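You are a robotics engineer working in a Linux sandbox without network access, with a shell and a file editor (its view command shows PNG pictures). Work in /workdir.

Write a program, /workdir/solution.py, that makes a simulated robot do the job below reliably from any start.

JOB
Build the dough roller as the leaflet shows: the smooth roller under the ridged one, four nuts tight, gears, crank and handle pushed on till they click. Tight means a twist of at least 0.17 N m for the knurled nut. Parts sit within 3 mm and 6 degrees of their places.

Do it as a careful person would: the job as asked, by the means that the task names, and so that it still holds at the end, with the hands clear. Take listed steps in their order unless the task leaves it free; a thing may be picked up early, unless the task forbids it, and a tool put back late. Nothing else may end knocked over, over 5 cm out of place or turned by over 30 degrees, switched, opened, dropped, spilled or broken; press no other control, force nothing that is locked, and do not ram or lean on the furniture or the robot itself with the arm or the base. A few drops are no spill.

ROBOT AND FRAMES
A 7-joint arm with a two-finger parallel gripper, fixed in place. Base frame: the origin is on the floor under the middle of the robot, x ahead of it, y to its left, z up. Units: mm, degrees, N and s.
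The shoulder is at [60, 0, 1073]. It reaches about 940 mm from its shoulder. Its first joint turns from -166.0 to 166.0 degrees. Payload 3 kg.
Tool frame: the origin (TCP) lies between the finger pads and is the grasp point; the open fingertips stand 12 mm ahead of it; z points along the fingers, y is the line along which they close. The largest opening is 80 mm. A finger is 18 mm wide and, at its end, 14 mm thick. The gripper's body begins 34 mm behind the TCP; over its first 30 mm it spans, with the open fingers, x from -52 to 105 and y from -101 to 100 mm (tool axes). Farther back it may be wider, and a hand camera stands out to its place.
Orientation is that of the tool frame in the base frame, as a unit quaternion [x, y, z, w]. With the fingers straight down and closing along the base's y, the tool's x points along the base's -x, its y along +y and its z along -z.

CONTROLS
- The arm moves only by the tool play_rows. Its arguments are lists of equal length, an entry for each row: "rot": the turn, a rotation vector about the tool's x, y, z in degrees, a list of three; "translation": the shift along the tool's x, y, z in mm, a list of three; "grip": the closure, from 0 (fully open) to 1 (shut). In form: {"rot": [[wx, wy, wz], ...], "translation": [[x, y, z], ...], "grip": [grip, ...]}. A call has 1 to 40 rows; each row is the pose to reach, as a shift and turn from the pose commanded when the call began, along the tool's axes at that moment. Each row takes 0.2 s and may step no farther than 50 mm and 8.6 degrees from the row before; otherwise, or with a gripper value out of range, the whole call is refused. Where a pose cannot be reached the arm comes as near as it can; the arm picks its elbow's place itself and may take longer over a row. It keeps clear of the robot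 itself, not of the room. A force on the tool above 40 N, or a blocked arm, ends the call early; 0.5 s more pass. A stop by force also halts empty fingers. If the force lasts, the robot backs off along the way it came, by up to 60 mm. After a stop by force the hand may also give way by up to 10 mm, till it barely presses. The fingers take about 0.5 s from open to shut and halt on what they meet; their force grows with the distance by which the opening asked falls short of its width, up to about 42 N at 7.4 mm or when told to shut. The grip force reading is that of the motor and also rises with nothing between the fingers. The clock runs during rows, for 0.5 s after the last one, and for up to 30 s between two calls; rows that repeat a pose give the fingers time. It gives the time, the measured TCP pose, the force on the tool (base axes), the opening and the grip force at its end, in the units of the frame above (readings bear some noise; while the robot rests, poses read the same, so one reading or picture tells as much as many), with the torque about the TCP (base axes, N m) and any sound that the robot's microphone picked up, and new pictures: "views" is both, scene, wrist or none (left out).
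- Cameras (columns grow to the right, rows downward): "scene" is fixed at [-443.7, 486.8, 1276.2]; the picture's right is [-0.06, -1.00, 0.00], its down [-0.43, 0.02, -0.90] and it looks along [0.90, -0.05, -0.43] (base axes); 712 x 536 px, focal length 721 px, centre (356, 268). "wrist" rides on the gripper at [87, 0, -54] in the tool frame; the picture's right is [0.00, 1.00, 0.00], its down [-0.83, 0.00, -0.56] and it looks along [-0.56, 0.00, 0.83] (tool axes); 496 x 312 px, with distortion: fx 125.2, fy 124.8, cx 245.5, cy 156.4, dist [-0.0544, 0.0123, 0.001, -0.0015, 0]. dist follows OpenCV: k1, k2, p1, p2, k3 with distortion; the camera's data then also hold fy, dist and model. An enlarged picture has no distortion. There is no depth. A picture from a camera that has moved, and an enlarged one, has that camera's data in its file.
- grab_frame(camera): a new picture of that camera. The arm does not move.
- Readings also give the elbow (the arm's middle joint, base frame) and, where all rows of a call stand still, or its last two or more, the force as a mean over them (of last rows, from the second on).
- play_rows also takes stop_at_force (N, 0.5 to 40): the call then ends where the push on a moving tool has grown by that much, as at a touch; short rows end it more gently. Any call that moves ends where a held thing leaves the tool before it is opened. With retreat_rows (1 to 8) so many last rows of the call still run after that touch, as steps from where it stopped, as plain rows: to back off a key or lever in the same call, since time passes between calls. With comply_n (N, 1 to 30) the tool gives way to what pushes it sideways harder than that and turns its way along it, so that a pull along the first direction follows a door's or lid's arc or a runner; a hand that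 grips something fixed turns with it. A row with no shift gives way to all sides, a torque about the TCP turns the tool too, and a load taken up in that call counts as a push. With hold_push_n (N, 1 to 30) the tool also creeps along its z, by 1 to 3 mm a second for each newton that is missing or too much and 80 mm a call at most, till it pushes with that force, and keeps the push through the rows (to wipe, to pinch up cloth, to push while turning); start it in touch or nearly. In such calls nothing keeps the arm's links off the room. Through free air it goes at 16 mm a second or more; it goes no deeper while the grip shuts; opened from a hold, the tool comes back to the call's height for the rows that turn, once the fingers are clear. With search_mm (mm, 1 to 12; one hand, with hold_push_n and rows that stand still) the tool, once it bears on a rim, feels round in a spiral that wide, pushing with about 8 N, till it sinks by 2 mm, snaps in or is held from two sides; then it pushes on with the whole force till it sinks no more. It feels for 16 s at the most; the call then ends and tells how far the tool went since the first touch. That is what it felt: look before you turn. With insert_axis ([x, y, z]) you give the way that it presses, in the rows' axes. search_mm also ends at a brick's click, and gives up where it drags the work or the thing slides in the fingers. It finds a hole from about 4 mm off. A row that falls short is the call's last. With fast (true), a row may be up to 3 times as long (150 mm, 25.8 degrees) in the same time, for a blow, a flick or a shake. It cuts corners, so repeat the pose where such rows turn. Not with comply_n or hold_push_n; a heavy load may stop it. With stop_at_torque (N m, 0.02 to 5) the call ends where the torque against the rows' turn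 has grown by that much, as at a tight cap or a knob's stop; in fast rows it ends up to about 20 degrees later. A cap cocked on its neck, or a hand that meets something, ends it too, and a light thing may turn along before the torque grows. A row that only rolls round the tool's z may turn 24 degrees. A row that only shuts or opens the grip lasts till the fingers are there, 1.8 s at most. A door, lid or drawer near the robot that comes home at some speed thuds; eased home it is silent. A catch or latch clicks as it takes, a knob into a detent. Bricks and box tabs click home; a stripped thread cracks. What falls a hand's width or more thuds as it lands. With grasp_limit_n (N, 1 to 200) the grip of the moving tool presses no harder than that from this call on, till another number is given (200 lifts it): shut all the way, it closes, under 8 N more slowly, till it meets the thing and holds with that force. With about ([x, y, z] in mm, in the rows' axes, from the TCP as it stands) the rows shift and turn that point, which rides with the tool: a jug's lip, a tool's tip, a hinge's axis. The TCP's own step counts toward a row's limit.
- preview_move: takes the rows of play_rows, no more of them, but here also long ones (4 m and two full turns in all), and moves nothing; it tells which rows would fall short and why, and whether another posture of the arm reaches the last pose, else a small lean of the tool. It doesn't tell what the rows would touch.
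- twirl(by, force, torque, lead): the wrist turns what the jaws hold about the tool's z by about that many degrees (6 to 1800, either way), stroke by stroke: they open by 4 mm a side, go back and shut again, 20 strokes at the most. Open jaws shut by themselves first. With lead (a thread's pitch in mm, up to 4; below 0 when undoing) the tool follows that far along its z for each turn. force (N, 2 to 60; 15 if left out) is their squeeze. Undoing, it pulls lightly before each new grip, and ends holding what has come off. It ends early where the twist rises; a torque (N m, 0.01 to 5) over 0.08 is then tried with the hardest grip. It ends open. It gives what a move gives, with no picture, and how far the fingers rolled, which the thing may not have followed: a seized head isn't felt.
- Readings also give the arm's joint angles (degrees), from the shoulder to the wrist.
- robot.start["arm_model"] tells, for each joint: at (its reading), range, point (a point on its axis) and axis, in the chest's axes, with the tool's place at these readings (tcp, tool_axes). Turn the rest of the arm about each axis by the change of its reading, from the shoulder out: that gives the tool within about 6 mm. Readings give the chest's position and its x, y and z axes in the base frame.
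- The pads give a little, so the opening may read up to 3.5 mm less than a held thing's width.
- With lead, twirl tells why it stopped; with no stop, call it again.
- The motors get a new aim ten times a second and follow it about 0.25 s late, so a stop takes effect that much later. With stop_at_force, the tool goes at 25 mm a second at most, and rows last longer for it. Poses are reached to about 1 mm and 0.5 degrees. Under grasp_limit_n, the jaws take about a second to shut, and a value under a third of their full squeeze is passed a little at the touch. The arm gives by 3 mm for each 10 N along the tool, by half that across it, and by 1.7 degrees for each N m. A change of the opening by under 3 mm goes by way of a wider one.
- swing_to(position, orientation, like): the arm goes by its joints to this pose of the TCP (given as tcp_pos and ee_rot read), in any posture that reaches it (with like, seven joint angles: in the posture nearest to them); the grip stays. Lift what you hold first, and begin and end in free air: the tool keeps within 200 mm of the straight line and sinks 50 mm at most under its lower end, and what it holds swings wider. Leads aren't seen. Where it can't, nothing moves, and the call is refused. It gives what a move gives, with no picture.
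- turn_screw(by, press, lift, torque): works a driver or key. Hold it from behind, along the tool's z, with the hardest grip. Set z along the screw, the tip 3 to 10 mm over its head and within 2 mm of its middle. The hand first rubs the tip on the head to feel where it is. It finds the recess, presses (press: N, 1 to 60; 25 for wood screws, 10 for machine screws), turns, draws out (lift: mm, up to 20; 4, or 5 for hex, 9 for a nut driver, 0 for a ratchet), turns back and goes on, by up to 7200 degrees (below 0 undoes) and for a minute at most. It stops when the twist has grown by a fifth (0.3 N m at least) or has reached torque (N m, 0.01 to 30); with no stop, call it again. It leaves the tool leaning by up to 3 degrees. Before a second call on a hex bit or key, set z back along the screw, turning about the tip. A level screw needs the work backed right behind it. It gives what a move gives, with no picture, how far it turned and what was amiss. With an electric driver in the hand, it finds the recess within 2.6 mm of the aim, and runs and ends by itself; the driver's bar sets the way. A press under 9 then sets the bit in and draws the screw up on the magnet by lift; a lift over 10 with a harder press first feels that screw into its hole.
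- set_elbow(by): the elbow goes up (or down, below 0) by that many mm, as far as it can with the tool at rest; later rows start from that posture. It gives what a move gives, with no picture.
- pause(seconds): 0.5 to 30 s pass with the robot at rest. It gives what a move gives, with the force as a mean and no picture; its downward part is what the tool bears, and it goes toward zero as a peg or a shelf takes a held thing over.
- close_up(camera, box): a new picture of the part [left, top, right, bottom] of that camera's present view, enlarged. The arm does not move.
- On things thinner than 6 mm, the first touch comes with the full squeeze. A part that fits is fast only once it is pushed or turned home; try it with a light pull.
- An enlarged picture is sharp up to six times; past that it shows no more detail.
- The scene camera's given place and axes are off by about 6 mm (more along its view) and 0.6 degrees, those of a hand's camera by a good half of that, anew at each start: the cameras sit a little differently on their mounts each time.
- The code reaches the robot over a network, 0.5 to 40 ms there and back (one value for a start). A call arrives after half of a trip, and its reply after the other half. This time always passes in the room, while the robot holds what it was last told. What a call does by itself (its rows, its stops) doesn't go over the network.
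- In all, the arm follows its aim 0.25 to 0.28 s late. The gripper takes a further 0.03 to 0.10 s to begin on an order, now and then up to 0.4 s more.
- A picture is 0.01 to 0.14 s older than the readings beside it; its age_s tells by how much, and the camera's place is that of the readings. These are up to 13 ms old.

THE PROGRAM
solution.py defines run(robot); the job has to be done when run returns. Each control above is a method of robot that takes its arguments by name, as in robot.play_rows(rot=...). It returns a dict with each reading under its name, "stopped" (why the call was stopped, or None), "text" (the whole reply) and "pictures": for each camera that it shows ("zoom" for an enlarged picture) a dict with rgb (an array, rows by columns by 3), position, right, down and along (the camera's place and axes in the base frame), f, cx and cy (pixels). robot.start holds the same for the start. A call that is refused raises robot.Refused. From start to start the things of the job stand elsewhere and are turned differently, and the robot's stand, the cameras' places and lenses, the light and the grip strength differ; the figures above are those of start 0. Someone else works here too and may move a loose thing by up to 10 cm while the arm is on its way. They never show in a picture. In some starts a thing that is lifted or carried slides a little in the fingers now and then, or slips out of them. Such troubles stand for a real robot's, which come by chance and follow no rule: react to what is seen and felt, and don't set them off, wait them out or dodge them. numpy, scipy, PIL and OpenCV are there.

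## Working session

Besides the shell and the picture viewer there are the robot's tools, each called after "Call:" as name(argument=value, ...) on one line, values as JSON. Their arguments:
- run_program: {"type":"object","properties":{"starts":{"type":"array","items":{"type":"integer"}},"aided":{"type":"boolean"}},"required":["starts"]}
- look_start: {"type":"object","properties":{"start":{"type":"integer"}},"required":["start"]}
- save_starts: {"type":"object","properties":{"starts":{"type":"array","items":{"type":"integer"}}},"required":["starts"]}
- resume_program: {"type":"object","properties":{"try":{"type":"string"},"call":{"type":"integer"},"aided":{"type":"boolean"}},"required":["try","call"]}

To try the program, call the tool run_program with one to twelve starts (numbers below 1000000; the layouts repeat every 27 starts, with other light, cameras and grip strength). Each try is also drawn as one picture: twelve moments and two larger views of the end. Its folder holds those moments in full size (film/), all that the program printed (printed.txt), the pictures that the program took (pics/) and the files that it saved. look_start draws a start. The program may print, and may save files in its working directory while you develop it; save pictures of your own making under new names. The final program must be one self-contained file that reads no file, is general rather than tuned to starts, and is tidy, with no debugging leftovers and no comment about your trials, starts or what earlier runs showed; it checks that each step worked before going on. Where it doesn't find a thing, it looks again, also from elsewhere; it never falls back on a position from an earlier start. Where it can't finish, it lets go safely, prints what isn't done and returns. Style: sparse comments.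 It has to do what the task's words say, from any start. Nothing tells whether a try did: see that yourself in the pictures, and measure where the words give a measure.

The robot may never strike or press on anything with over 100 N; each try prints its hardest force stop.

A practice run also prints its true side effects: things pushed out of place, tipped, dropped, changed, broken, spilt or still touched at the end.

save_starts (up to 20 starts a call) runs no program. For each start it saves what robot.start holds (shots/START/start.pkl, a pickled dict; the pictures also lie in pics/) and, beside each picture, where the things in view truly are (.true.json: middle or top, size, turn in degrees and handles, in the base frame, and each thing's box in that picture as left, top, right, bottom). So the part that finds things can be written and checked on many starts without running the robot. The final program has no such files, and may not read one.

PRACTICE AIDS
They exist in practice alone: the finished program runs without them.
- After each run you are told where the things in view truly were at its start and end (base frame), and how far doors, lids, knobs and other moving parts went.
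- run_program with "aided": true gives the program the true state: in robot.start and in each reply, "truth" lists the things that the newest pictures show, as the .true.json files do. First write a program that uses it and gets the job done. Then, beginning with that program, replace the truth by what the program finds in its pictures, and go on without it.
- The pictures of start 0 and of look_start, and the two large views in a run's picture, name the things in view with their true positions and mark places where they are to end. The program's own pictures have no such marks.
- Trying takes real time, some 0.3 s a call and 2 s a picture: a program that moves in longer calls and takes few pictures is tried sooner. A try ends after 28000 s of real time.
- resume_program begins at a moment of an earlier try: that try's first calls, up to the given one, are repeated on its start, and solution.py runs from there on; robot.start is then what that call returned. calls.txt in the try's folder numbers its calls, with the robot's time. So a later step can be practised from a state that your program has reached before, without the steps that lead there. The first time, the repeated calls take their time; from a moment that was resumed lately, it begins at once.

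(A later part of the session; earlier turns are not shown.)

Call:
run_program(starts=[7,8,1,0,5,3,6])

```text
start 7: the program ran to its end; ended at 2158 s after 924 calls; force stops 0; side effects: none; picture: runs/014_start7/film.png
truly, at the start (base frame, mm): feed block middle [264.0, 733.0, 790.0], turned 158.0 degrees; outlet ramp middle [404.0, 599.0, 777.0], turned -166.0 degrees; tall block middle [182.0, 623.0, 779.0], turned -71.0 degrees; tall block middle [113.0, 512.0, 779.0], turned 110.0 degrees; middle block middle [23.0, 559.0, 761.0], turned -125.0 degrees; middle block middle [449.0, 514.0, 773.0], turned -6.0 degrees; cap block middle [240.0, 366.0, 764.0], turned 75.0 degrees; cap block middle [376.0, 450.0, 764.0], turned -28.0 degrees; smooth roller middle [388.0, 252.0, 774.0], turned -135.0 degrees; ridged roller middle [555.0, 85.0, 774.0], turned -135.0 degrees; guard plate middle [281.0, 549.0, 772.0], turned -45.0 degrees; gear middle [658.0, 126.0, 772.0], turned -135.0 degrees; gear middle [711.0, 179.0, 772.0], turned -135.0 degrees; roller crank middle [748.0, 101.0, 771.0], turned -135.0 degrees; crank handle middle [698.0, 34.0, 767.0], turned -135.0 degrees; knurled nut middle [647.0, 313.0, 759.0], turned 120.0 degrees
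truly, at the end (base frame, mm): feed block middle [537.0, 396.0, 806.0], turned 135.0 degrees; outlet ramp middle [468.0, 329.0, 793.0], turned -45.0 degrees; tall block middle [554.0, 310.0, 795.0], turned -46.0 degrees; tall block middle [449.0, 417.0, 795.0], turned 135.0 degrees; middle block middle [449.0, 417.0, 844.0], turned -46.0 degrees; middle block middle [554.0, 310.0, 844.0], turned -46.0 degrees; cap block middle [449.0, 417.0, 877.0], turned 134.0 degrees; cap block middle [554.0, 310.0, 877.0], turned -46.0 degrees; smooth roller middle [512.0, 353.0, 823.0], turned 45.0 degrees; ridged roller middle [506.0, 359.0, 865.0], turned -135.0 degrees; guard plate middle [503.0, 363.0, 904.0], turned -46.0 degrees; gear middle [567.0, 297.0, 823.0], turned 45.0 degrees; gear middle [567.0, 297.0, 865.0], turned -135.0 degrees; roller crank middle [581.0, 270.0, 803.0], turned -135.0 degrees; crank handle middle [586.0, 251.0, 780.0], turned 45.0 degrees; knurled nut middle [199.0, 467.0, 759.0], turned 21.0 degrees

start 8: the program ran to its end; ended at 1264 s after 567 calls; force stops 0; side effects: none; picture: runs/014_start8/film.png
truly, at the start (base frame, mm): feed block middle [663.0, 240.0, 790.0], turned 88.0 degrees; outlet ramp middle [737.0, 18.0, 777.0], turned 102.0 degrees; tall block middle [762.0, 207.0, 779.0], turned -22.0 degrees; tall block middle [405.0, 336.0, 748.0], turned 174.0 degrees; middle block middle [454.0, 139.0, 773.0], turned -73.0 degrees; middle block middle [505.0, 323.0, 748.0], turned -68.0 degrees; cap block middle [479.0, 234.0, 764.0], turned 152.0 degrees; cap block middle [409.0, 59.0, 764.0], turned -163.0 degrees; smooth roller middle [452.0, -146.0, 774.0], turned 180.0 degrees; ridged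 roller middle [452.0, -382.0, 774.0], turned 180.0 degrees; guard plate middle [587.0, 140.0, 772.0], turned -90.0 degrees; gear middle [554.0, -426.0, 772.0], turned -180.0 degrees; gear middle [629.0, -426.0, 772.0], turned -180.0 degrees; roller crank middle [601.0, -507.0, 771.0], turned -180.0 degrees; crank handle middle [517.0, -520.0, 767.0], turned 180.0 degrees; knurled nut middle [510.0, -588.0, 759.0], turned 6.0 degrees
truly, at the end (base frame, mm): feed block middle [663.0, 241.0, 790.0], turned 88.0 degrees; outlet ramp middle [737.0, 19.0, 777.0], turned 102.0 degrees; tall block middle [610.0, -222.0, 795.0], turned -91.0 degrees; tall block middle [612.0, -72.0, 795.0], turned 89.0 degrees; middle block middle [612.0, -72.0, 844.0], turned -91.0 degrees; middle block middle [610.0, -222.0, 844.0], turned -91.0 degrees; cap block middle [612.0, -72.0, 877.0], turned 89.0 degrees; cap block middle [610.0, -222.0, 877.0], turned -91.0 degrees; smooth roller middle [610.0, -161.0, 823.0], turned -1.0 degrees; ridged roller middle [610.0, -153.0, 865.0], turned 179.0 degrees; guard plate middle [611.0, -147.0, 902.0], turned -91.0 degrees; gear middle [609.0, -240.0, 865.0], turned 179.0 degrees; gear middle [609.0, -240.0, 823.0], turned -1.0 degrees; roller crank middle [607.0, -269.0, 802.0], turned 179.0 degrees; crank handle middle [588.0, -270.0, 761.0], turned -179.0 degrees; knurled nut middle [472.0, -382.0, 759.0], turned 22.0 degrees

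start 1: the program ran to its end; ended at 1362 s after 563 calls; force stops 1, the hardest at 40 N; side effects: none; picture: runs/014_start1/film.png
truly, at the start (base frame, mm): feed block middle [419.0, 672.0, 790.0], turned -59.0 degrees; outlet ramp middle [193.0, 682.0, 765.0], turned 134.0 degrees; tall block middle [223.0, 538.0, 779.0], turned -87.0 degrees; tall block middle [150.0, 619.0, 748.0], turned 179.0 degrees; middle block middle [295.0, 514.0, 773.0], turned -45.0 degrees; middle block middle [578.0, 686.0, 773.0], turned -104.0 degrees; cap block middle [336.0, 466.0, 764.0], turned -179.0 degrees; cap block middle [501.0, 487.0, 764.0], turned 122.0 degrees; smooth roller middle [494.0, 287.0, 774.0], turned -135.0 degrees; ridged roller middle [661.0, 120.0, 774.0], turned -135.0 degrees; guard plate middle [387.0, 585.0, 772.0], turned -45.0 degrees; gear middle [764.0, 161.0, 772.0], turned -135.0 degrees; gear middle [817.0, 214.0, 772.0], turned -135.0 degrees; roller crank middle [855.0, 137.0, 771.0], turned -135.0 degrees; crank handle middle [804.0, 69.0, 767.0], turned -135.0 degrees; knurled nut middle [911.0, 220.0, 759.0], turned 141.0 degrees
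truly, at the end (base frame, mm): feed block middle [419.0, 673.0, 790.0], turned -59.0 degrees; outlet ramp middle [193.0, 682.0, 765.0], turned 134.0 degrees; tall block middle [556.0, 452.0, 795.0], turned -45.0 degrees; tall block middle [662.0, 346.0, 795.0], turned 135.0 degrees; middle block middle [555.0, 452.0, 844.0], turned -45.0 degrees; middle block middle [662.0, 346.0, 844.0], turned -45.0 degrees; cap block middle [555.0, 452.0, 877.0], turned 135.0 degrees; cap block middle [662.0, 346.0, 877.0], turned 135.0 degrees; smooth roller middle [619.0, 388.0, 823.0], turned 45.0 degrees; ridged roller middle [613.0, 394.0, 865.0], turned -135.0 degrees; guard plate middle [386.0, 586.0, 772.0], turned -45.0 degrees; gear middle [675.0, 333.0, 865.0], turned -135.0 degrees; gear middle [675.0, 332.0, 823.0], turned 45.0 degrees; roller crank middle [689.0, 306.0, 804.0], turned -135.0 degrees; crank handle middle [694.0, 287.0, 781.0], turned 45.0 degrees; knurled nut middle [911.0, 220.0, 759.0], turned 141.0 degrees

start 0: the program ran to its end; ended at 1261 s after 550 calls; force stops 0; side effects: none; picture: runs/014_start0/film.png
truly, at the start (base frame, mm): feed block middle [287.0, 744.0, 786.0], turned 102.0 degrees; outlet ramp middle [537.0, 643.0, 777.0], turned 120.0 degrees; tall block middle [165.0, 659.0, 767.0], turned 150.0 degrees; tall block middle [508.0, 507.0, 779.0], turned 2.0 degrees; middle block middle [269.0, 474.0, 773.0], turned -119.0 degrees; middle block middle [447.0, 404.0, 773.0], turned -146.0 degrees; cap block middle [449.0, 708.0, 764.0], turned -13.0 degrees; cap block middle [684.0, 268.0, 764.0], turned -15.0 degrees; smooth roller middle [494.0, 287.0, 774.0], turned -135.0 degrees; ridged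 roller middle [661.0, 120.0, 774.0], turned -135.0 degrees; guard plate middle [387.0, 585.0, 772.0], turned -45.0 degrees; gear middle [764.0, 161.0, 772.0], turned -135.0 degrees; gear middle [817.0, 214.0, 772.0], turned -135.0 degrees; roller crank middle [855.0, 137.0, 771.0], turned -135.0 degrees; crank handle middle [804.0, 69.0, 767.0], turned -135.0 degrees; knurled nut middle [800.0, 241.0, 759.0], turned -139.0 degrees
truly, at the end (base frame, mm): feed block middle [642.0, 431.0, 806.0], turned 135.0 degrees; outlet ramp middle [574.0, 364.0, 793.0], turned -46.0 degrees; tall block middle [555.0, 452.0, 795.0], turned 134.0 degrees; tall block middle [660.0, 345.0, 795.0], turned 134.0 degrees; middle block middle [555.0, 452.0, 844.0], turned -46.0 degrees; middle block middle [660.0, 345.0, 844.0], turned 134.0 degrees; cap block middle [555.0, 452.0, 877.0], turned -46.0 degrees; cap block middle [660.0, 345.0, 877.0], turned -46.0 degrees; smooth roller middle [618.0, 388.0, 823.0], turned -136.0 degrees; ridged roller middle [611.0, 394.0, 865.0], turned -135.0 degrees; guard plate middle [607.0, 398.0, 902.0], turned -45.0 degrees; gear middle [673.0, 332.0, 865.0], turned -135.0 degrees; gear middle [672.0, 332.0, 823.0], turned 44.0 degrees; roller crank middle [682.0, 301.0, 807.0], turned -136.0 degrees; crank handle middle [682.0, 277.0, 789.0], turned 44.0 degrees; knurled nut middle [374.0, 432.0, 759.0], turned 116.0 degrees

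start 5: the program ran to its end; ended at 741 s after 360 calls; force stops 0; side effects: none; picture: runs/014_start5/film.png
truly, at the start (base frame, mm): feed block middle [682.0, 333.0, 783.0], turned -18.0 degrees; outlet ramp middle [814.0, -40.0, 777.0], turned 143.0 degrees; tall block middle [508.0, 146.0, 779.0], turned -20.0 degrees; tall block middle [582.0, 315.0, 775.0], turned 20.0 degrees; middle block middle [623.0, 0.0, 773.0], turned 127.0 degrees; middle block middle [748.0, 115.0, 773.0], turned -85.0 degrees; cap block middle [539.0, 15.0, 764.0], turned -116.0 degrees; cap block middle [737.0, 220.0, 764.0], turned -163.0 degrees; smooth roller middle [502.0, -146.0, 774.0], turned 180.0 degrees; ridged roller middle [502.0, -382.0, 774.0], turned 180.0 degrees; guard plate middle [637.0, 140.0, 772.0], turned -90.0 degrees; gear middle [604.0, -426.0, 772.0], turned -180.0 degrees; gear middle [679.0, -426.0, 772.0], turned -180.0 degrees; roller crank middle [651.0, -508.0, 771.0], turned -180.0 degrees; crank handle middle [567.0, -520.0, 767.0], turned 180.0 degrees; knurled nut middle [617.0, -291.0, 759.0], turned 105.0 degrees
truly, at the end (base frame, mm): feed block middle [682.0, 333.0, 783.0], turned -18.0 degrees; outlet ramp middle [814.0, -40.0, 777.0], turned 143.0 degrees; tall block middle [662.0, -74.0, 795.0], turned -90.0 degrees; tall block middle [662.0, -225.0, 795.0], turned 90.0 degrees; middle block middle [662.0, -225.0, 844.0], turned 90.0 degrees; middle block middle [662.0, -74.0, 844.0], turned -90.0 degrees; cap block middle [662.0, -74.0, 877.0], turned -90.0 degrees; cap block middle [662.0, -225.0, 877.0], turned 90.0 degrees; smooth roller middle [662.0, -168.0, 823.0], turned 180.0 degrees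; ridged roller middle [662.0, -156.0, 865.0], turned 180.0 degrees; guard plate middle [662.0, -150.0, 902.0], turned -90.0 degrees; gear middle [662.0, -246.0, 823.0], turned 0.0 degrees; gear middle [661.0, -244.0, 865.0], turned 180.0 degrees; roller crank middle [503.0, 17.0, 761.0], turned 180.0 degrees; crank handle middle [567.0, -519.0, 767.0], turned 180.0 degrees; knurled nut middle [617.0, -291.0, 759.0], turned 105.0 degrees
thing, fits in self.planner.hemmed_in(steps):
                       ~~~~~~~~~~~~~~~~~~~~~~^^^^^^^
  File "solution.py", line 1553, in hemmed_in
    seat = step.on(later.built(CRANK)[0].T if kind is HANDLE else world.base)
                   ~~~~~~~~~~~~~~~~~~^^^
IndexError: list index out of range

start 3: the program ran to its end; ended at 1855 s after 858 calls; force stops 1, the hardest at 40 N; side effects: none; picture: runs/014_start3/film.png
truly, at the start (base frame, mm): feed block middle [297.0, 754.0, 790.0], turned -31.0 degrees; outlet ramp middle [418.0, 693.0, 777.0], turned 57.0 degrees; tall block middle [68.0, 515.0, 779.0], turned 28.0 degrees; tall block middle [269.0, 404.0, 779.0], turned 148.0 degrees; middle block middle [222.0, 723.0, 773.0], turned -152.0 degrees; middle block middle [105.0, 688.0, 769.0], turned 48.0 degrees; cap block middle [382.0, 535.0, 764.0], turned 2.0 degrees; cap block middle [201.0, 492.0, 764.0], turned -19.0 degrees; smooth roller middle [352.0, 288.0, 774.0], turned -135.0 degrees; ridged roller middle [519.0, 121.0, 774.0], turned -135.0 degrees; guard plate middle [245.0, 585.0, 772.0], turned -45.0 degrees; gear middle [622.0, 161.0, 772.0], turned -135.0 degrees; gear middle [675.0, 215.0, 772.0], turned -135.0 degrees; roller crank middle [713.0, 137.0, 771.0], turned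 -135.0 degrees; crank handle middle [662.0, 69.0, 767.0], turned -135.0 degrees; knurled nut middle [498.0, 535.0, 759.0], turned -169.0 degrees
truly, at the end (base frame, mm): feed block middle [297.0, 754.0, 790.0], turned -31.0 degrees; outlet ramp middle [418.0, 693.0, 777.0], turned 57.0 degrees; tall block middle [415.0, 452.0, 795.0], turned -45.0 degrees; tall block middle [521.0, 344.0, 795.0], turned 135.0 degrees; middle block middle [415.0, 451.0, 844.0], turned 135.0 degrees; middle block middle [521.0, 345.0, 844.0], turned 135.0 degrees; cap block middle [521.0, 344.0, 877.0], turned -45.0 degrees; cap block middle [415.0, 452.0, 877.0], turned -45.0 degrees; smooth roller middle [352.0, 288.0, 774.0], turned -135.0 degrees; ridged roller middle [519.0, 121.0, 774.0], turned -135.0 degrees; guard plate middle [469.0, 398.0, 904.0], turned -45.0 degrees; gear middle [622.0, 161.0, 772.0], turned -135.0 degrees; gear middle [675.0, 215.0, 772.0], turned -135.0 degrees; roller crank middle [713.0, 137.0, 771.0], turned -135.0 degrees; crank handle middle [663.0, 70.0, 767.0], turned -135.0 degrees; knurled nut middle [631.0, 314.0, 759.0], turned 133.0 degrees

start 6: the program ran to its end; ended at 932 s after 410 calls; force stops 0; side effects: none; picture: runs/014_start6/film.png
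truly, at the start (base frame, mm): feed block middle [425.0, 697.0, 790.0], turned 150.0 degrees; outlet ramp middle [544.0, 623.0, 777.0], turned -85.0 degrees; tall block middle [205.0, 578.0, 775.0], turned 39.0 degrees; tall block middle [174.0, 503.0, 779.0], turned 57.0 degrees; middle block middle [463.0, 394.0, 773.0], turned -100.0 degrees; middle block middle [293.0, 674.0, 768.0], turned -161.0 degrees; cap block middle [337.0, 410.0, 764.0], turned 120.0 degrees; cap block middle [354.0, 337.0, 764.0], turned -178.0 degrees; smooth roller middle [494.0, 217.0, 774.0], turned -135.0 degrees; ridged roller middle [661.0, 50.0, 774.0], turned -135.0 degrees; guard plate middle [387.0, 514.0, 772.0], turned -45.0 degrees; gear middle [764.0, 91.0, 772.0], turned -135.0 degrees; gear middle [817.0, 144.0, 772.0], turned -135.0 degrees; roller crank middle [855.0, 66.0, 771.0], turned -135.0 degrees; crank handle middle [804.0, -1.0, 767.0], turned -135.0 degrees; knurled nut middle [683.0, 465.0, 759.0], turned -54.0 degrees
truly, at the end (base frame, mm): feed block middle [643.0, 361.0, 806.0], turned 135.0 degrees; outlet ramp middle [575.0, 294.0, 793.0], turned -45.0 degrees; tall block middle [203.0, 582.0, 774.0], turned 41.0 degrees; tall block middle [555.0, 381.0, 795.0], turned -45.0 degrees; guard plate middle [610.0, 327.0, 906.0], turned -45.0 degrees; roller crank middle [383.0, 382.0, 772.0], turned 55.0 degrees; crank handle middle [803.0, -1.0, 767.0], turned -135.0 degrees; knurled nut middle [683.0, 466.0, 759.0], turned -54.0 degrees; roller base middle [609.0, 327.0, 829.0], turned -45.0 degrees; dough roller board middle [648.0, 366.0, 757.0], turned -45.0 degrees
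thing, fits in self.planner.hemmed_in(steps):
                       ~~~~~~~~~~~~~~~~~~~~~~^^^^^^^
  File "solution.py", line 1553, in hemmed_in
    seat = step.on(later.built(CRANK)[0].T if kind is HANDLE else world.base)
                   ~~~~~~~~~~~~~~~~~~^^^
IndexError: list index out of range
```

```bash
cd /workdir/dev; for s in 7 8 1 0 5 3 6; do echo "== $s"; grep -E 'TROUBLE|GIVEN|remedy|touch|frame|swing|elbow|hemmed' /workdir/runs/014_start$s/log.txt | sed -E 's/  +/ /g' | cut -c1-120 | head -24; done
```

```text
== 7
[15 28 30] touch 1.91 [ 0.97 -3.59 4.56]
[16 29 32] frame [503.37 361.86 752.19] [-0.11 -0.02]
[32 44 51] elbow (1.56 0.13) [ 49.5 19.4 30.3 98.4 -10.9 65. 38. ] [76.26 17.12 -0.02 98.58 -0.12 64.25 31.31]
[34 44 246] hemmed knurled nut [135.59 66.18 7.02] True
[58 124 319] elbow (1.30 0.35) [ 6.3 6.3 31. 130.6 -5.4 43.7 -94.1] [ 37.36 5.36 -0.11 130.69 -0.63 43.46 -97.71]
[65 130 331] remedy 1 [ 0.11 -0.85 9.45] [ 0.35 -0.92 -0.4 ]
[66 133 340] at [ 0.1 -1.43 0.95] 1.22 [-1.32 -2.16 4.15] the tool went since the first touch: [0.0, -0.3, -8.0] | stopp
[71 143 349] elbow (1.63 0.31) [ 54.6 48.4 29.2 67.5 -22.7 68.6 -74.8] [ 73.25 44.9 0.04 68.09 0.19 65.95 -84.83]
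[79 154 365] TROUBLE the feed block slipped out
[101 195 423] elbow (2.79 0.24) [ 74.5 21. 15.1 107.7 -15. 81.1 -13.1] [ 90.1 20.54 -1.82 108.04 -9.99 79.79 -16.86]
[116 217 460] remedy 1 [ -1.02 0.62 124.12] [-0.71 -0.57 -0.2 ]
[117 226 470] at [-1.4 0.92 44.12] 0.58 [ 0.03 0.01 -0.66] the tool went since the first touch: [0.0, 0.3, -79.9]
[131 255 508] elbow (1.48 0.16) [ -12.8 22.5 40.1 109.1 15.2 64. -116.5] [ 18.54 18.1 5.22 108.05 28.09 67.94 -125.22]
[138 262 523] remedy 1 [ 0.52 0.44 124.77] [ 0.28 -1.13 0.5 ]
[139 272 548] at [-0.21 1.09 44.47] 0.77 [ 0.08 -0.23 -0.1 ] the tool went since the first touch: [-0.2, 1.4, -80.3]
[145 284 567] elbow (0.46 0.33) [ -5.2 -2.7 45.8 154.5 4.8 27.4 -98.9] [ 39.79 -1.91 -0.03 154.48 -0.23 27.33 -95.07]
[155 300 588] elbow (1.78 0.21) [ 13.4 12.7 26.6 120.7 -7.4 48. -90.6] [ 39.05 11.73 0.05 120.49 0.25 47.89 -96.01]
[166 317 607] elbow (3.56 0.32) [71.6 25.8 19. 99.4 9.1 80.9 32.2] [85.73 24.97 2.76 99.35 14.96 81.56 28. ]
[182 341 641] remedy 1 [-0.04 -0.12 68.46] [ 0.28 0.56 -1.5 ]
[183 362 731] at [-0.83 -0.37 -0.54] 1.92 [ 0.02 -0.09 4.93] the tool went since the first touch: [-1.3, -0.5, 0.0]
[231 488 974] remedy 1 [-1.21 1.98 12.71] [-0.14 -0.85 -2.5 ]
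[232 497 1005] at [ 7.27 0.28 11.1 ] 2.74 [ 0.2 -1.18 3.63] the tool went since the first touch: [4.7, -7.3, -1.8]
[239 511 1026] TROUBLE the ridged roller did not go into its place
[255 552 1109] remedy 1 [-0.73 0.99 12.61] [-0.21 -0.22 -2.2 ]
== 8
[7 12 11] elbow (0.81 0.13) [ -9. -28.5 -17.1 168.8 9.1 16. -34.2] [-22.37 -27.07 0.89 167.54 30.87 18.34 -49.31]
[18 31 32] touch 2.05 [-0.35 -1.91 4.11]
[19 32 34] frame [ 611.89 -149.89 752.19] [-0.1 0.09]
[38 83 240] elbow (1.52 0.26) [ 26.5 17.5 33.4 136.6 -71.6 59.2 -33.9] [ 70.04 15.18 -10.99 137.29 -62.33 49.46 -38. ]
[66 136 324] elbow (0.54 0.40) [ 7.3 15. -31.2 113.9 9.8 53.6 -28.7] [-22.25 13.04 0.03 113.82 0.13 53.45 -21.95]
[73 143 343] remedy 1 [ 0.93 0.2 124.41] [ 0.6 0.6 -1. ]
[74 153 384] at [-0.39 1.66 43.71] 2.21 [-0.26 0.47 -0.2 ] the tool went since the first touch: [1.6, 1.3, -80.2]
[79 162 395] elbow (1.33 0.28) [ 13.8 -5.4 -32.9 153.9 -5.4 30.5 75.6] [-18.3 -4.46 -0.01 153.93 -0.03 30.39 71.72]
[89 180 419] elbow (1.54 0.29) [ 19.5 14.8 -35.7 120.4 11. 48. 67.2] [-15.11 11.82 -0.03 120.92 -0.13 47.3 74.77]
[108 213 466] elbow (0.48 0.26) [ 16.4 16.2 -35.2 116.2 41.1 67.4 49.3] [-22.05 13.37 5.67 117.12 31.22 62.26 55.77]
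[171 320 624] remedy 1 [-0.7 1.13 26.51] [-1.2 -0.8 1.5]
[172 325 638] at [-1.94 0.78 -1.39] 0.37 [-0.03 -1.36 4.53] the tool went since the first touch: [-0.6, 1.2, -27.8] | st
[191 355 683] remedy 1 [ 0.11 -0.08 27.45] [-0.9 0.3 0. ]
[192 360 704] at [-1.13 0.47 -0.75] 0.32 [-0.49 -0.61 4.58] the tool went since the first touch: [0.5, 1.0, -28.2] | sto
[243 514 940] elbow (1.28 0.44) [-39.7 57.4 -11.6 59.7 11. 63.9 -50.9] [-46.47 56.69 0.1 60.06 0.36 62.96 -46.56]
[245 515 948] TROUBLE the knurled nut cannot be grasped as it seems to lie
[250 527 964] TROUBLE the knurled nut cannot be grasped as it seems to lie
[256 542 977] TROUBLE the knurled nut is not where it was
[256 542 977] GIVEN UP the knurled nut is not where it was
[264 559 989] elbow (0.63 0.29) [-27.9 20.6 -5.7 99.6 2.1 59.6 88.6] [-32.96 20.53 0. 99.5 0.02 59.81 90.06]
[269 565 1003] TROUBLE the knurled nut cannot be grasped as it seems to lie
[285 611 1071] elbow (4.22 0.42) [-19.3 -10.4 50.5 147.9 21.2 30.5 -31. ] [ 29.21 -6.1 0.68 148.37 5.52 27.93 -19.57]
[292 623 1081] elbow (0.97 0.08) [ 10.2 15.5 18.2 141.6 -12.3 24. -5.9] [ 30.34 14.75 -0.06 141.73 -0.23 23.52 -14.49]
[355 743 1240] TROUBLE no grasp of the knurled nut suits its place
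== 1
[17 30 34] touch 1.96 [-0.38 -0.98 3.6 ]
[18 31 37] frame [610.03 398.71 752.29] [-0.14 -0.21]
[141 267 541] remedy 1 [-0.44 -0.09 69.38] [0.85 1.85 3.59]
[142 288 625] at [-0.31 -1.46 -1.51] 0.77 [-0.65 0.1 4.91] the tool went since the first touch: [-0.4, -0.4, -0.9]
[166 326 677] elbow (2.51 0.36) [ 18.8 10. 41.1 127.2 -9.2 45.2 -114.7] [ 59.38 7.23 -0. 127.48 -0.01 45.06 -121.53]
[181 347 714] remedy 1 [-0.95 -0.15 26.58] [-1.35 -3.29 8.31]
[182 351 730] at [-2.06 0.16 -1.83] 0.88 [-0.07 -0.75 3.63] the tool went since the first touch: [-0.7, 1.0, -28.1] | st
[226 421 852] remedy 1 [ 0.79 0.09 15.46] [ 0.43 0.56 -0.6 ]
[227 438 918] at [ 0.15 1.14 14.36] 0.61 [ 0.08 -0.24 5.94] the tool went since the first touch: [0.4, 1.2, -0.9]
[228 439 922] remedy 2 [ 0.36 1.21 13.76] [ 0.49 -0.07 0. ]
[230 444 939] remedy 3 [ 1.07 1.21 13.46] [-0.57 -0.84 1.7 ]
[231 461 1003] at [ 0.01 3.4 11.85] 1.66 [-0.06 -0. 5.92] the tool went since the first touch: [-0.1, 1.9, -1.5]
[232 462 1006] remedy 4 [ 0.23 3.89 11.74] [1.06 0.23 3.4 ]
[242 485 1045] TROUBLE something lies where the guard plate was to be set down
[251 506 1082] remedy 1 [-0.17 0.58 15.28] [ 0.35 -0.07 0.1 ]
[252 523 1146] at [ 0.54 1. 14.58] 1.13 [-0.11 -0.35 5.91] the tool went since the first touch: [0.8, 0.0, -0.7]
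[253 524 1150] remedy 2 [ 0.68 0.43 14.48] [-0. -0.98 1.3 ]
[255 529 1168] remedy 3 [ 1.74 1.63 14.58] [ 0.92 -0.35 2. ]
[256 546 1229] at [ 0.75 3.75 14.57] 1.24 [ 0.05 -0.09 6.08] the tool went since the first touch: [0.3, 1.7, 0.0]
[264 557 1254] remedy 1 [-0.47 -0.48 15.51] [-0.42 -0.14 0.6 ]
[265 574 1314] at [-0.33 0.51 15.71] 0.60 [-0.03 -0.35 5.98] the tool went since the first touch: [0.7, 0.7, 0.0]
[266 576 1317] remedy 2 [-0.26 0.3 15.61] [-0.29 -0.98 1.8 ]
[268 581 1335] remedy 3 [ 0.45 1.57 15.2 ] [ 0.07 -1.34 0.91]
[269 598 1400] at [ 1.16 3.83 15.39] 1.26 [-0.1 -0.24 6.04] the tool went since the first touch: [1.7, 0.8, 0.1]
== 0
[15 25 29] touch 1.71 [ 0.61 -2.57 3.85]
[16 26 31] frame [609.46 397.05 752.19] [ 0.02 -0.01]
[33 40 237] hemmed knurled nut [-32.01 123.46 6.92] True
[90 174 399] remedy 1 [ 0.55 -0.04 136.69] [-0.99 0.14 -0.8 ]
[91 185 433] at [-0.91 1.45 56.39] 1.23 [-1.03 0.36 0.34] the tool went since the first touch: [-0.3, 1.4, -67.7]
[154 315 639] elbow (1.63 0.32) [ 19.6 12.5 19.3 136.6 -75.7 5.8 -102.2] [ 66.22 12.48 -26.55 140.22 -52.53 -2.07 -119.1
[208 399 776] remedy 1 [-0.43 0.62 27.69] [-0. 0.14 0.4 ]
[209 403 797] at [-1.2 0.41 -0.11] 0.35 [ 0.66 -1.15 4.39] the tool went since the first touch: [-0.5, 0.1, -27.6] | sto
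[233 443 866] elbow (2.44 0.26) [ 40.9 30. 23.1 97.9 -14.2 54.9 -65.4] [ 60.84 28.5 -0.01 97.62 -0.02 53.96 -74.06]
[270 535 1037] TROUBLE the knurled nut did not go into its place
[285 604 1148] TROUBLE the fingers did not get hold of the knurled nut
[359 804 1424] TROUBLE no grasp of the knurled nut suits its place
[359 804 1424] GIVEN UP no grasp of the knurled nut suits its place
[381 880 1531] elbow (0.94 0.31) [ 15.4 14.5 38.5 129.5 -19.4 40.2 -81.8] [ 54.89 11.4 -1. 129.84 -5.02 38.6 -92.12]
[421 955 1648] TROUBLE no grasp of the knurled nut suits its place
[423 966 1668] TROUBLE the knurled nut cannot be grasped as it seems to lie
[429 977 1681] TROUBLE the knurled nut cannot be grasped as it seems to lie
[429 977 1681] GIVEN UP the knurled nut cannot be grasped as it seems to lie
[472 1081 1925] remedy 1 [13.7 0.18 1.57] [ 0.71 -1.13 1.3 ]
[473 1083 1942] at [ 2.74 -0.18 2.47] 0.72 [4.91 0.37 0.71] the tool went since the first touch: [-7.7, 7.4, 0.9] | hear
[493 1139 2067] elbow (2.46 0.28) [ 35.7 23.2 37.6 113.7 1.2 40.7 -65.3] [ 67.27 18.7 4.31 113.4 19.31 42.66 -77.05]
== 5
[7 12 14] elbow (0.89 0.27) [ -2.8 -18.2 -17.6 161.1 16. 12.9 -35.1] [-19. -17.07 1.3 159.81 31.76 15.38 -46.58]
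[18 31 37] touch 1.33 [ 0.82 -2.57 4.17]
[19 32 40] frame [ 662.09 -150.06 752.29] [-0.04 -0.05]
[45 89 265] TROUBLE the fingers did not get hold of the tall block
[61 115 309] remedy 1 [ -0.65 0.99 122.3 ] [ 0.7 0.5 -1.7]
[69 149 381] elbow (0.87 0.38) [ 1.9 13.3 30.1 127. -53.6 26.4 -127.4] [ 40.1 11.27 -8.96 128.82 -40.72 20.55 -135.63]
[77 163 398] TROUBLE the fingers did not get hold of the tall block
[79 171 406] elbow (0.93 0.48) [ 19.8 28.1 10.2 120.5 -114.7 21.4 -65.8] [ 91.45 63.49 -71.25 123.46 -61.81 -28.69 -77.8
[86 183 427] TROUBLE the fingers did not get hold of the tall block
[200 370 756] remedy 1 [-1.46 0.02 26.2 ] [ 0.1 -0.3 -1. ]
[201 375 774] at [-2.24 0.5 -1.3 ] 1.00 [ 0.04 -1.47 4.23] the tool went since the first touch: [0.5, 0.8, -27.1] | stop
[308 587 1172] TROUBLE the roller crank cannot be grasped as it seems to lie
[343 686 1370] remedy 1 [15.45 0.43 0.05] [-0.6 0.1 -1.9]
[344 691 1404] at [-3.15 -4.89 1.54] 4.21 [ 5.88 0.33 -0.48] the tool went since the first touch: [-4.1, 17.9, 0.8] | he
[345 694 1413] TROUBLE there is no place to set the roller crank down
[352 718 1473] remedy 1 [14.48 -0.46 -1.87] [ 0.6 0.6 -0.6]
[353 721 1495] at [ 5.88 -3.97 0.12] 3.22 [ 5.8 -0.76 -0.37] the tool went since the first touch: [-2.0, 7.1, 1.1] | sto
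[360 741 1539] TROUBLE the roller crank did not go into its place
[360 741 1539] GIVEN UP the roller crank did not go into its place
 for thing, fits in self.planner.hemmed_in(steps):
 File "solution.py", line 1553, in hemmed_in
== 3
[9 17 16] elbow (1.35 0.27) [ 22.7 23.1 22. 91.3 -9.1 67.6 -158.5] [ 41.19 21.57 -0.03 91.52 -0.21 67.05 -163.87]
[16 28 30] touch 1.99 [-0.01 -1.74 4.18]
[17 29 32] frame [467.22 397.17 752.29] [0.02 0.09]
[33 45 53] elbow (2.25 0.41) [71.3 22.8 10.1 90.5 -4.3 67.2 37.6] [79.9 22.3 0.01 90.82 0.01 66.99 34.83]
[35 45 234] hemmed knurled nut [-76.12 117.65 7.07] True
[91 200 441] elbow (2.35 0.50) [ 71.8 35.7 11. 95.3 -49.5 40.4 -92. ] [ 88.97 35.7 -9.57 96.15 -34.08 34.97 -99.92]
[106 222 476] remedy 1 [ 0.07 0.58 69.42] [-0.78 -0.21 0.1 ]
[107 228 490] at [-1.12 1.25 -0.68] 0.75 [ 0.06 -0.29 1.48] the tool went since the first touch: [-0.3, 1.2, -70.1] | st
[148 309 614] remedy 1 [ 0.7 -0.09 27.09] [0. 0.57 0. ]
[149 320 673] at [-0.6 -0.34 -0.91] 0.39 [0.07 0.3 5.94] the tool went since the first touch: [-0.7, 0.6, -0.3] | stoppe
[187 381 778] remedy 1 [-0.71 1.1 16.58] [-0.28 0.57 -1.4 ]
[188 385 796] at [-1.99 1.69 3.59] 0.69 [-0.46 -0.86 4.3 ] the tool went since the first touch: [-0.6, 1.2, -13.1] | sto
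[212 472 949] TROUBLE the knurled nut is not where it was
[220 503 983] elbow (1.69 0.26) [ 23.1 26.8 -21.9 112.5 12.7 40.2 24.1] [ 2.76 25.19 -0.56 112.64 -2.34 39.39 33.96]
[283 671 1230] TROUBLE no grasp of the knurled nut suits its place
[283 671 1234] hemmed knurled nut [168.5 59.46 3.49] True
[286 684 1243] TROUBLE the knurled nut is not where it was
[286 684 1243] GIVEN UP the knurled nut is not where it was
[300 709 1264] TROUBLE the fingers did not get hold of the knurled nut
[328 793 1380] TROUBLE the knurled nut cannot be grasped as it seems to lie
[405 955 1588] TROUBLE no grasp of the knurled nut suits its place
[405 955 1588] GIVEN UP no grasp of the knurled nut suits its place
[481 1111 1811] TROUBLE no grasp of the knurled nut suits its place
[558 1267 2024] TROUBLE no grasp of the knurled nut suits its place
== 6
[5 9 10] elbow (1.85 0.17) [ 8.1 -7.7 31.8 140.1 13.9 24.3 73.9] [ 38.71 -6.53 0.63 140.11 5.44 23.91 79.86]
[12 21 22] elbow (1.72 0.41) [ 13.8 41.4 26.2 64.2 -17. 77.3 -167.6] [ 30.05 39.17 0.03 64. 0.13 76.16 -174.92]
[19 33 37] touch 1.69 [ 0.09 -1.88 3.97]
[20 34 40] frame [609.88 326.67 752.19] [-0.18 -0.08]
[47 97 268] elbow (1.31 0.22) [ -2.2 18.4 32.1 115.4 -13.8 48.8 -97.7] [ 28.5 15.72 -0.15 115.8 -0.66 47.75 -106.37]
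[54 104 285] remedy 1 [-0.63 -0.63 8.62] [-0.21 -1.06 -0.1 ]
[55 108 297] at [-0.36 -1.51 0.12] 0.72 [-0.42 -3.48 4.55] the tool went since the first touch: [-0.1, -0.6, -8.4] | sto
[60 118 308] elbow (0.80 0.08) [ 49.6 57.6 23.3 51.7 -20.5 73.9 -81.4] [ 61.34 55. -0.02 52.87 -0.11 71.93 -88.47]
[86 162 367] TROUBLE the fingers did not get hold of the tall block
[88 171 375] elbow (1.46 0.26) [ 55.7 13.6 15.6 138.8 -97. 10.6 -72.3] [104.8 16.51 -34.85 137.11 -97.66 -0.94 -65.37]
[103 193 418] remedy 1 [ -0.35 0.96 123.49] [0.78 0.64 0.4 ]
[104 202 439] at [-0.17 0.98 43.49] 0.19 [-0.1 0.07 -0.83] the tool went since the first touch: [0.8, 0.1, -80.0]
[117 227 479] TROUBLE the fingers did not get hold of the tall block
[125 241 498] TROUBLE the fingers did not get hold of the tall block
[127 250 505] elbow (1.55 0.56) [ 58.7 26. 22.5 122. -74.4 39.2 -81.9] [ 94.82 24.5 -15.79 124. -57.61 26.94 -90.14]
[134 262 520] TROUBLE the fingers did not get hold of the tall block
[134 262 520] GIVEN UP the fingers did not get hold of the tall block
[162 313 591] TROUBLE the fingers did not get hold of the middle block
[169 328 612] TROUBLE the middle block slipped out
[245 479 878] remedy 1 [-0.85 0.36 25.34] [ 0.35 -0.21 0.6 ]
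[246 483 894] at [-2.79 -0.07 2.24] 0.39 [ 0.22 -1.75 4.72] the tool went since the first touch: [-1.5, 0.9, -22.9] | st
[251 491 903] elbow (2.44 0.41) [ 16.7 -2.2 32.4 147.3 1.6 34.3 -134.2] [ 48.9 -2.13 -0.03 147.19 -0.14 34.79 -133.22]
[267 532 990] remedy 1 [-0.65 0.89 27.14] [ 0.28 0.57 -0.1 ]
[268 537 1003] at [-1.03 0.32 1.94] 0.86 [-0.55 -0.76 4.95] the tool went since the first touch: [-0.3, 0.4, -24.4] | st
```

View /workdir/runs/014_start7/film.png

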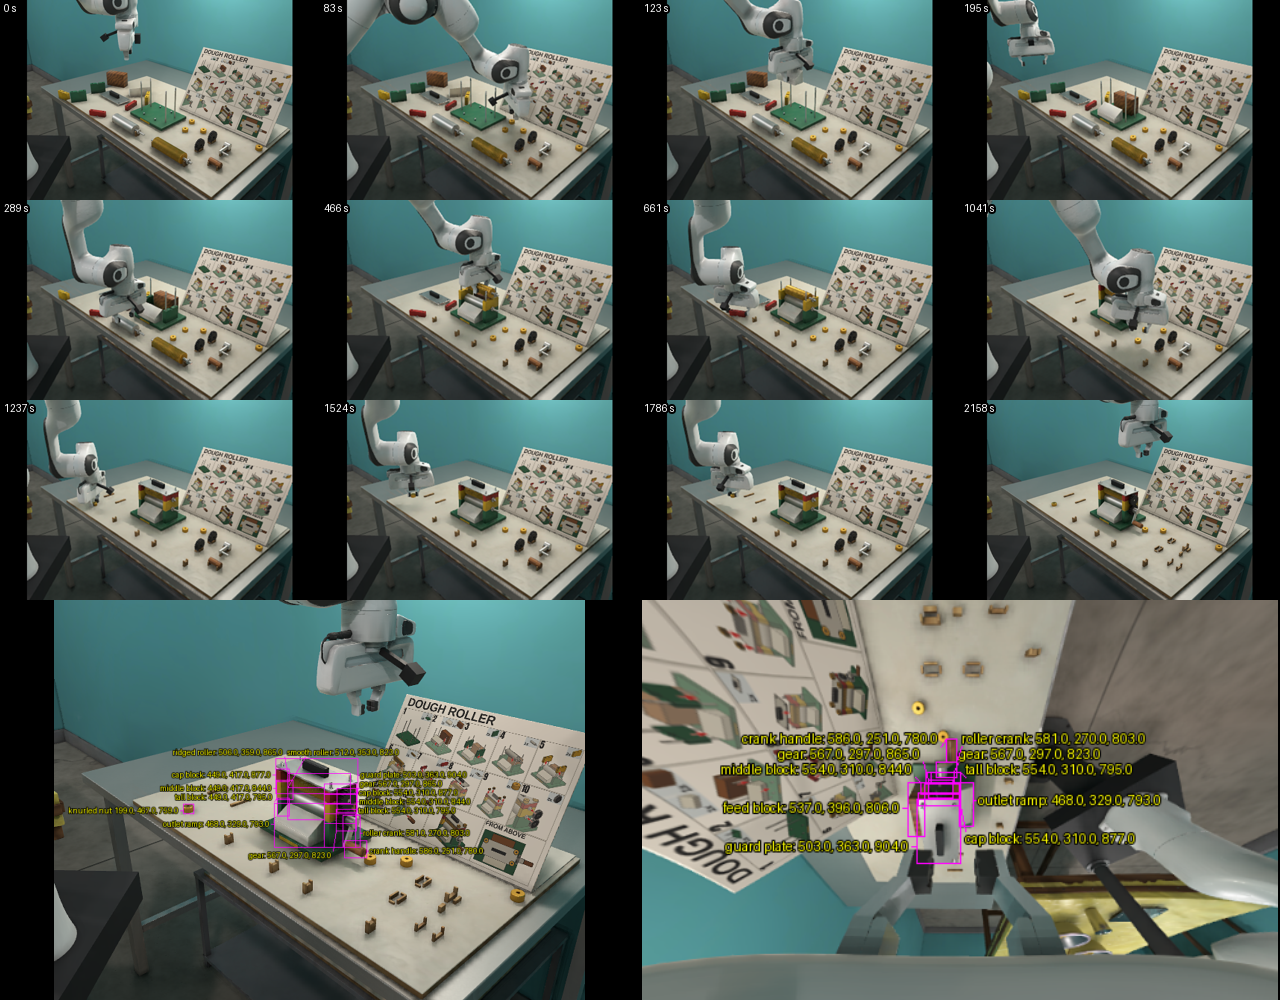

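```bash
cd /workdir/dev; W=175 ./L 014_start0 | awk '/STEP knurled/{f=1} f' | grep -v '\] go' | head -62
```

```text
[250 467 908] STEP knurled nut
[250 467 909] plan knurled nut True 24.00 [0. 0. 8.] c1.2 tilt0 lean(-0.0 -0.0) spin180 z15 op39 sh0 | c1.6 tilt0 lean(+0.0 +0.0) spin180 z156 op30 sh0 |
[253 472 914] look knurled nut 0.89 0.54 moved [0.45 1.6 -0.62] [0.12 -3.14 0.]
[253 472 914] plan knurled nut True 24.00 [0. 0. 8.] c1.3 tilt0 lean(+0.0 -0.0) spin-135 z15 op39 sh0 | c1.6 tilt0 lean(+0.0 +0.0) spin180 z156 op30 sh0 |
[256 477 918] look knurled nut 0.89 0.81 moved [-1.4 0.14 -2.74] [1.75 -1.82 0.01]
[256 477 986] plan knurled nut False 24.00 [0. 0. 11.] c0.5 tilt3 lean(+0.1 +0.0) spin180 z17 op39 sh0 | c0.1 tilt0 lean(+0.0 +0.0) spin-135 z18 op39 sh0 |
[259 512 1004] look knurled nut 0.91 0.61 moved [0.15 -0.06 0.45] [-0.07 -0.75 -0.01]
[259 512 1004] plan knurled nut True 24.00 [0. 0. 8.] c1.7 tilt4 lean(+0.1 +0.0) spin180 z15 op39 sh0 | c1.6 tilt0 lean(+0.0 +0.0) spin180 z156 op30 sh0 |
[261 516 1008] at grasp [0.32 -0.71 -0.81] [0.44 0.01 -0.12] None
[262 518 1011] gripped 23.20 24.00 [-0.15 -0.15 0.08]
[264 520 1017] hold knurled nut 0.72 [-1.9 -0.17 0.51 -0.03 0.17 -0.] [0.99 0.2 0.65 0.9 1.19 1.]
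[267 529 1029] hold knurled nut 0.83 [-0.98 -0.06 0.45 0.05 -1.04 0.] [0.83 0.19 0.57 0.86 0.98 1.]
[268 532 1034] set down knurled nut [1.3 0.23 -1.15] [-1.41 0.28 1.1] c1.5 tilt0 lean(+0.0 -0.0) spin180 z15 op29 sh0 |
[270 535 1037] TROUBLE the knurled nut did not go into its place
[270 535 1038] plan knurled nut True 24.00 [0. 0. 8.] c1.3 tilt0 lean(+0.0 +0.0) spin180 z15 op39 sh0 | c1.6 tilt0 lean(+0.0 +0.0) spin180 z156 op30 sh0 |
[272 537 1042] look knurled nut 0.79 0.91 moved [1.21 0.27 -3.51] [0.77 -3.26 0.03]
[272 537 1081] plan knurled nut False 24.00 [5. 0. 11.] c0.3 tilt2 lean(+0.0 +0.0) spin150 z18 op39 sh0 | c0.9 tilt15 lean(-0.3 +0.0) spin180 z18 op39 sh0 |
[275 570 1101] look knurled nut 0.76 0.74 moved [-2.61 2.98 -1.59] [2.92 6.52 0.04]
[275 570 1122] plan knurled nut False 24.00 [0. 0. 11.] c1.5 tilt3 lean(+0.0 +0.0) spin-135 z15 op39 sh0 | c0.1 tilt0 lean(+0.0 +0.0) spin150 z18 op39 sh0 |
[277 588 1134] look knurled nut 0.87 0.84 moved [0.03 0.05 -0.46] [0.8 -0.35 0.03]
[277 588 1134] plan knurled nut False 24.00 [0. 0. 11.] c1.8 tilt3 lean(+0.0 +0.0) spin-135 z15 op39 sh0 | c0.1 tilt0 lean(+0.0 +0.0) spin150 z18 op39 sh0 |
[279 594 1139] at grasp [0.59 -0.34 0.12] [0.05 0.08 -0.38] None
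[280 595 1140] gripped 0.00 24.00 [-0.04 -0.07 -0.07]
[285 604 1148] found knurled nut 1.56 [291.44 -133.05 6.99] [0. 0. 1.]
[285 604 1148] TROUBLE the fingers did not get hold of the knurled nut
[285 604 1148] plan knurled nut True 24.00 [0. 0. 8.] c1.3 tilt0 lean(+0.0 +0.0) spin90 z15 op39 sh0 | c1.6 tilt0 lean(+0.0 +0.0) spin45 z156 op30 sh0 |
[288 609 1153] look knurled nut 0.85 0.91 moved [0.73 2.51 -2.94] [-3.55 -0.8 0.01]
[288 609 1168] plan knurled nut False 24.00 [-5. 0. 11.] c1.5 tilt4 lean(+0.0 -0.1) spin105 z15 op39 sh0 | c0.1 tilt0 lean(+0.0 +0.0) spin90 z18 op39 sh0 |
[291 630 1179] at grasp [-0.71 -0.06 -0.34] [0.16 -0.07 -0.17] None
[292 632 1183] gripped 21.80 24.00 [-0.08 -0.12 0.12]
[294 634 1187] hold knurled nut 0.86 [-1.16 -0.48 -1.54 -0.05 -1.11 -0.] [0.86 0.2 0.58 0.88 0.96 1.]
[297 638 1192] hold knurled nut 0.88 [-0.17 0.14 0.43 0.01 -0.11 0.] [0.85 0.2 0.58 0.86 0.93 1.]
[298 641 1198] set down knurled nut [0.02 -0.39 -1.41] [1.06 -0.92 -0.8] c0.1 tilt0 lean(+0.0 +0.0) spin90 z18 op39 sh0 |
[300 644 1201] plan knurled nut True 24.00 [0. 0. 8.] c1.3 tilt0 lean(+0.0 +0.0) spin90 z15 op39 sh0 | c1.6 tilt0 lean(+0.0 +0.0) spin45 z156 op30 sh0 |
[302 645 1204] look knurled nut 0.81 0.91 moved [0.47 -1. -3.56] [-3.06 0.77 0.]
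[302 645 1225] plan knurled nut False 24.00 [-5. 0. 11.] c1.5 tilt7 lean(+0.1 -0.0) spin150 z16 op39 sh0 | c0.1 tilt0 lean(+0.0 +0.0) spin90 z18 op39 sh0 |
[305 668 1240] look knurled nut 0.83 0.77 moved [-0.4 0.15 -1.01] [1.05 2.59 0.]
[305 668 1240] plan knurled nut False 24.00 [-5. 0. 11.] c1.9 tilt4 lean(+0.1 -0.0) spin150 z15 op39 sh0 | c0.1 tilt0 lean(+0.0 +0.0) spin90 z18 op39 sh0 |
[307 674 1243] at grasp [0.81 0.23 -0.06] [-0.01 0. -0.21] None
[308 675 1246] gripped 21.40 24.00 [-0.09 -0.25 0.38]
[310 677 1250] hold knurled nut 0.92 [-0.69 -0.28 -1.76 -0.03 -1.8 -0.] [0.83 0.21 0.57 0.86 0.94 1.]
[313 686 1262] hold knurled nut 0.97 [-0.28 -0.11 0.35 -0.02 -0.12 -0.] [0.84 0.21 0.56 0.87 0.88 1.]
[314 689 1267] set down knurled nut [0.5 -0.06 -2.] [0.28 0.42 1.3] c0.1 tilt0 lean(+0.0 +0.0) spin90 z18 op39 sh0 |
[316 692 1270] plan knurled nut True 24.00 [0. 0. 8.] c1.3 tilt0 lean(+0.0 +0.0) spin90 z15 op39 sh0 | c1.6 tilt0 lean(+0.0 +0.0) spin45 z156 op30 sh0 |
[318 693 1272] look knurled nut 0.81 0.91 moved [0.39 -0.73 -3.49] [-3.13 -0.62 -0.01]
[318 693 1285] plan knurled nut False 24.00 [-5. 0. 11.] c1.8 tilt3 lean(-0.0 -0.1) spin75 z15 op39 sh0 | c0.1 tilt0 lean(+0.0 +0.0) spin90 z18 op39 sh0 |
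[321 713 1297] look knurled nut 0.81 0.91 moved [0.48 0.08 -0.04] [-0.25 1. -0.08]
[321 713 1297] plan knurled nut False 24.00 [-5. 0. 11.] c1.9 tilt4 lean(-0.0 -0.1) spin60 z15 op39 sh0 | c0.1 tilt0 lean(+0.0 +0.0) spin90 z18 op39 sh0 |
[325 721 1302] at grasp [0.6 0.36 -0.43] [0.34 0.21 0.47] None
[326 722 1306] gripped 22.70 24.00 [-0.19 -0.06 0.09]
[328 724 1309] hold knurled nut 0.91 [-0.52 -0.13 -1.68 0.05 -1.38 0.] [0.81 0.2 0.56 0.86 0.89 1.]
[330 726 1312] hold knurled nut 0.90 [-0.27 -0.33 0.16 0.01 -0.05 0.] [0.81 0.21 0.56 0.87 0.96 1.]
[331 730 1316] set down knurled nut [0.9 0.05 -1.65] [0.14 -0.28 0.7] c0.1 tilt0 lean(+0.0 +0.0) spin90 z18 op39 sh0 |
[333 733 1319] plan knurled nut True 24.00 [0. 0. 8.] c1.3 tilt0 lean(+0.0 +0.0) spin90 z15 op39 sh0 | c1.6 tilt0 lean(+0.0 +0.0) spin45 z156 op30 sh0 |
[335 734 1324] look knurled nut 0.84 0.91 moved [1.01 -0.94 -3.57] [-3.07 0. 0.02]
[335 734 1348] plan knurled nut False 24.00 [-5. 0. 11.] c1.8 tilt3 lean(-0.0 -0.1) spin90 z15 op39 sh0 | c0.1 tilt0 lean(+0.0 +0.0) spin90 z18 op39 sh0 |
[337 756 1360] at grasp [0.22 0.39 0.79] [-0.07 0.06 0.15] None
[338 757 1363] gripped 22.70 24.00 [0.01 0.09 0.55]
[340 759 1366] hold knurled nut 0.88 [-1.02 -0.34 -1.63 0.05 -0.78 0.] [0.79 0.2 0.55 0.85 0.87 1.]
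[342 760 1368] hold knurled nut 0.91 [-0. -0.24 0.1 0.01 0.21 0.] [0.81 0.21 0.57 0.87 0.95 1.]
[343 763 1372] set down knurled nut [-0.18 1.47 -1.76] [0.49 0.5 0.9] c0.1 tilt0 lean(+0.0 +0.0) spin90 z18 op39 sh0 |
[345 766 1375] plan knurled nut True 24.00 [0. 0. 8.] c1.3 tilt0 lean(+0.0 +0.0) spin90 z15 op39 sh0 | c1.6 tilt0 lean(+0.0 +0.0) spin45 z156 op30 sh0 |
```

```bash
cd /workdir/dev; grep -h -E 'twirl|nut (at|searched|turned|pulled)' /workdir/runs/014_*/log.txt | sed -E 's/  +/ /g' | cut -c1-330 | head -30
```

```text
(no output)
```

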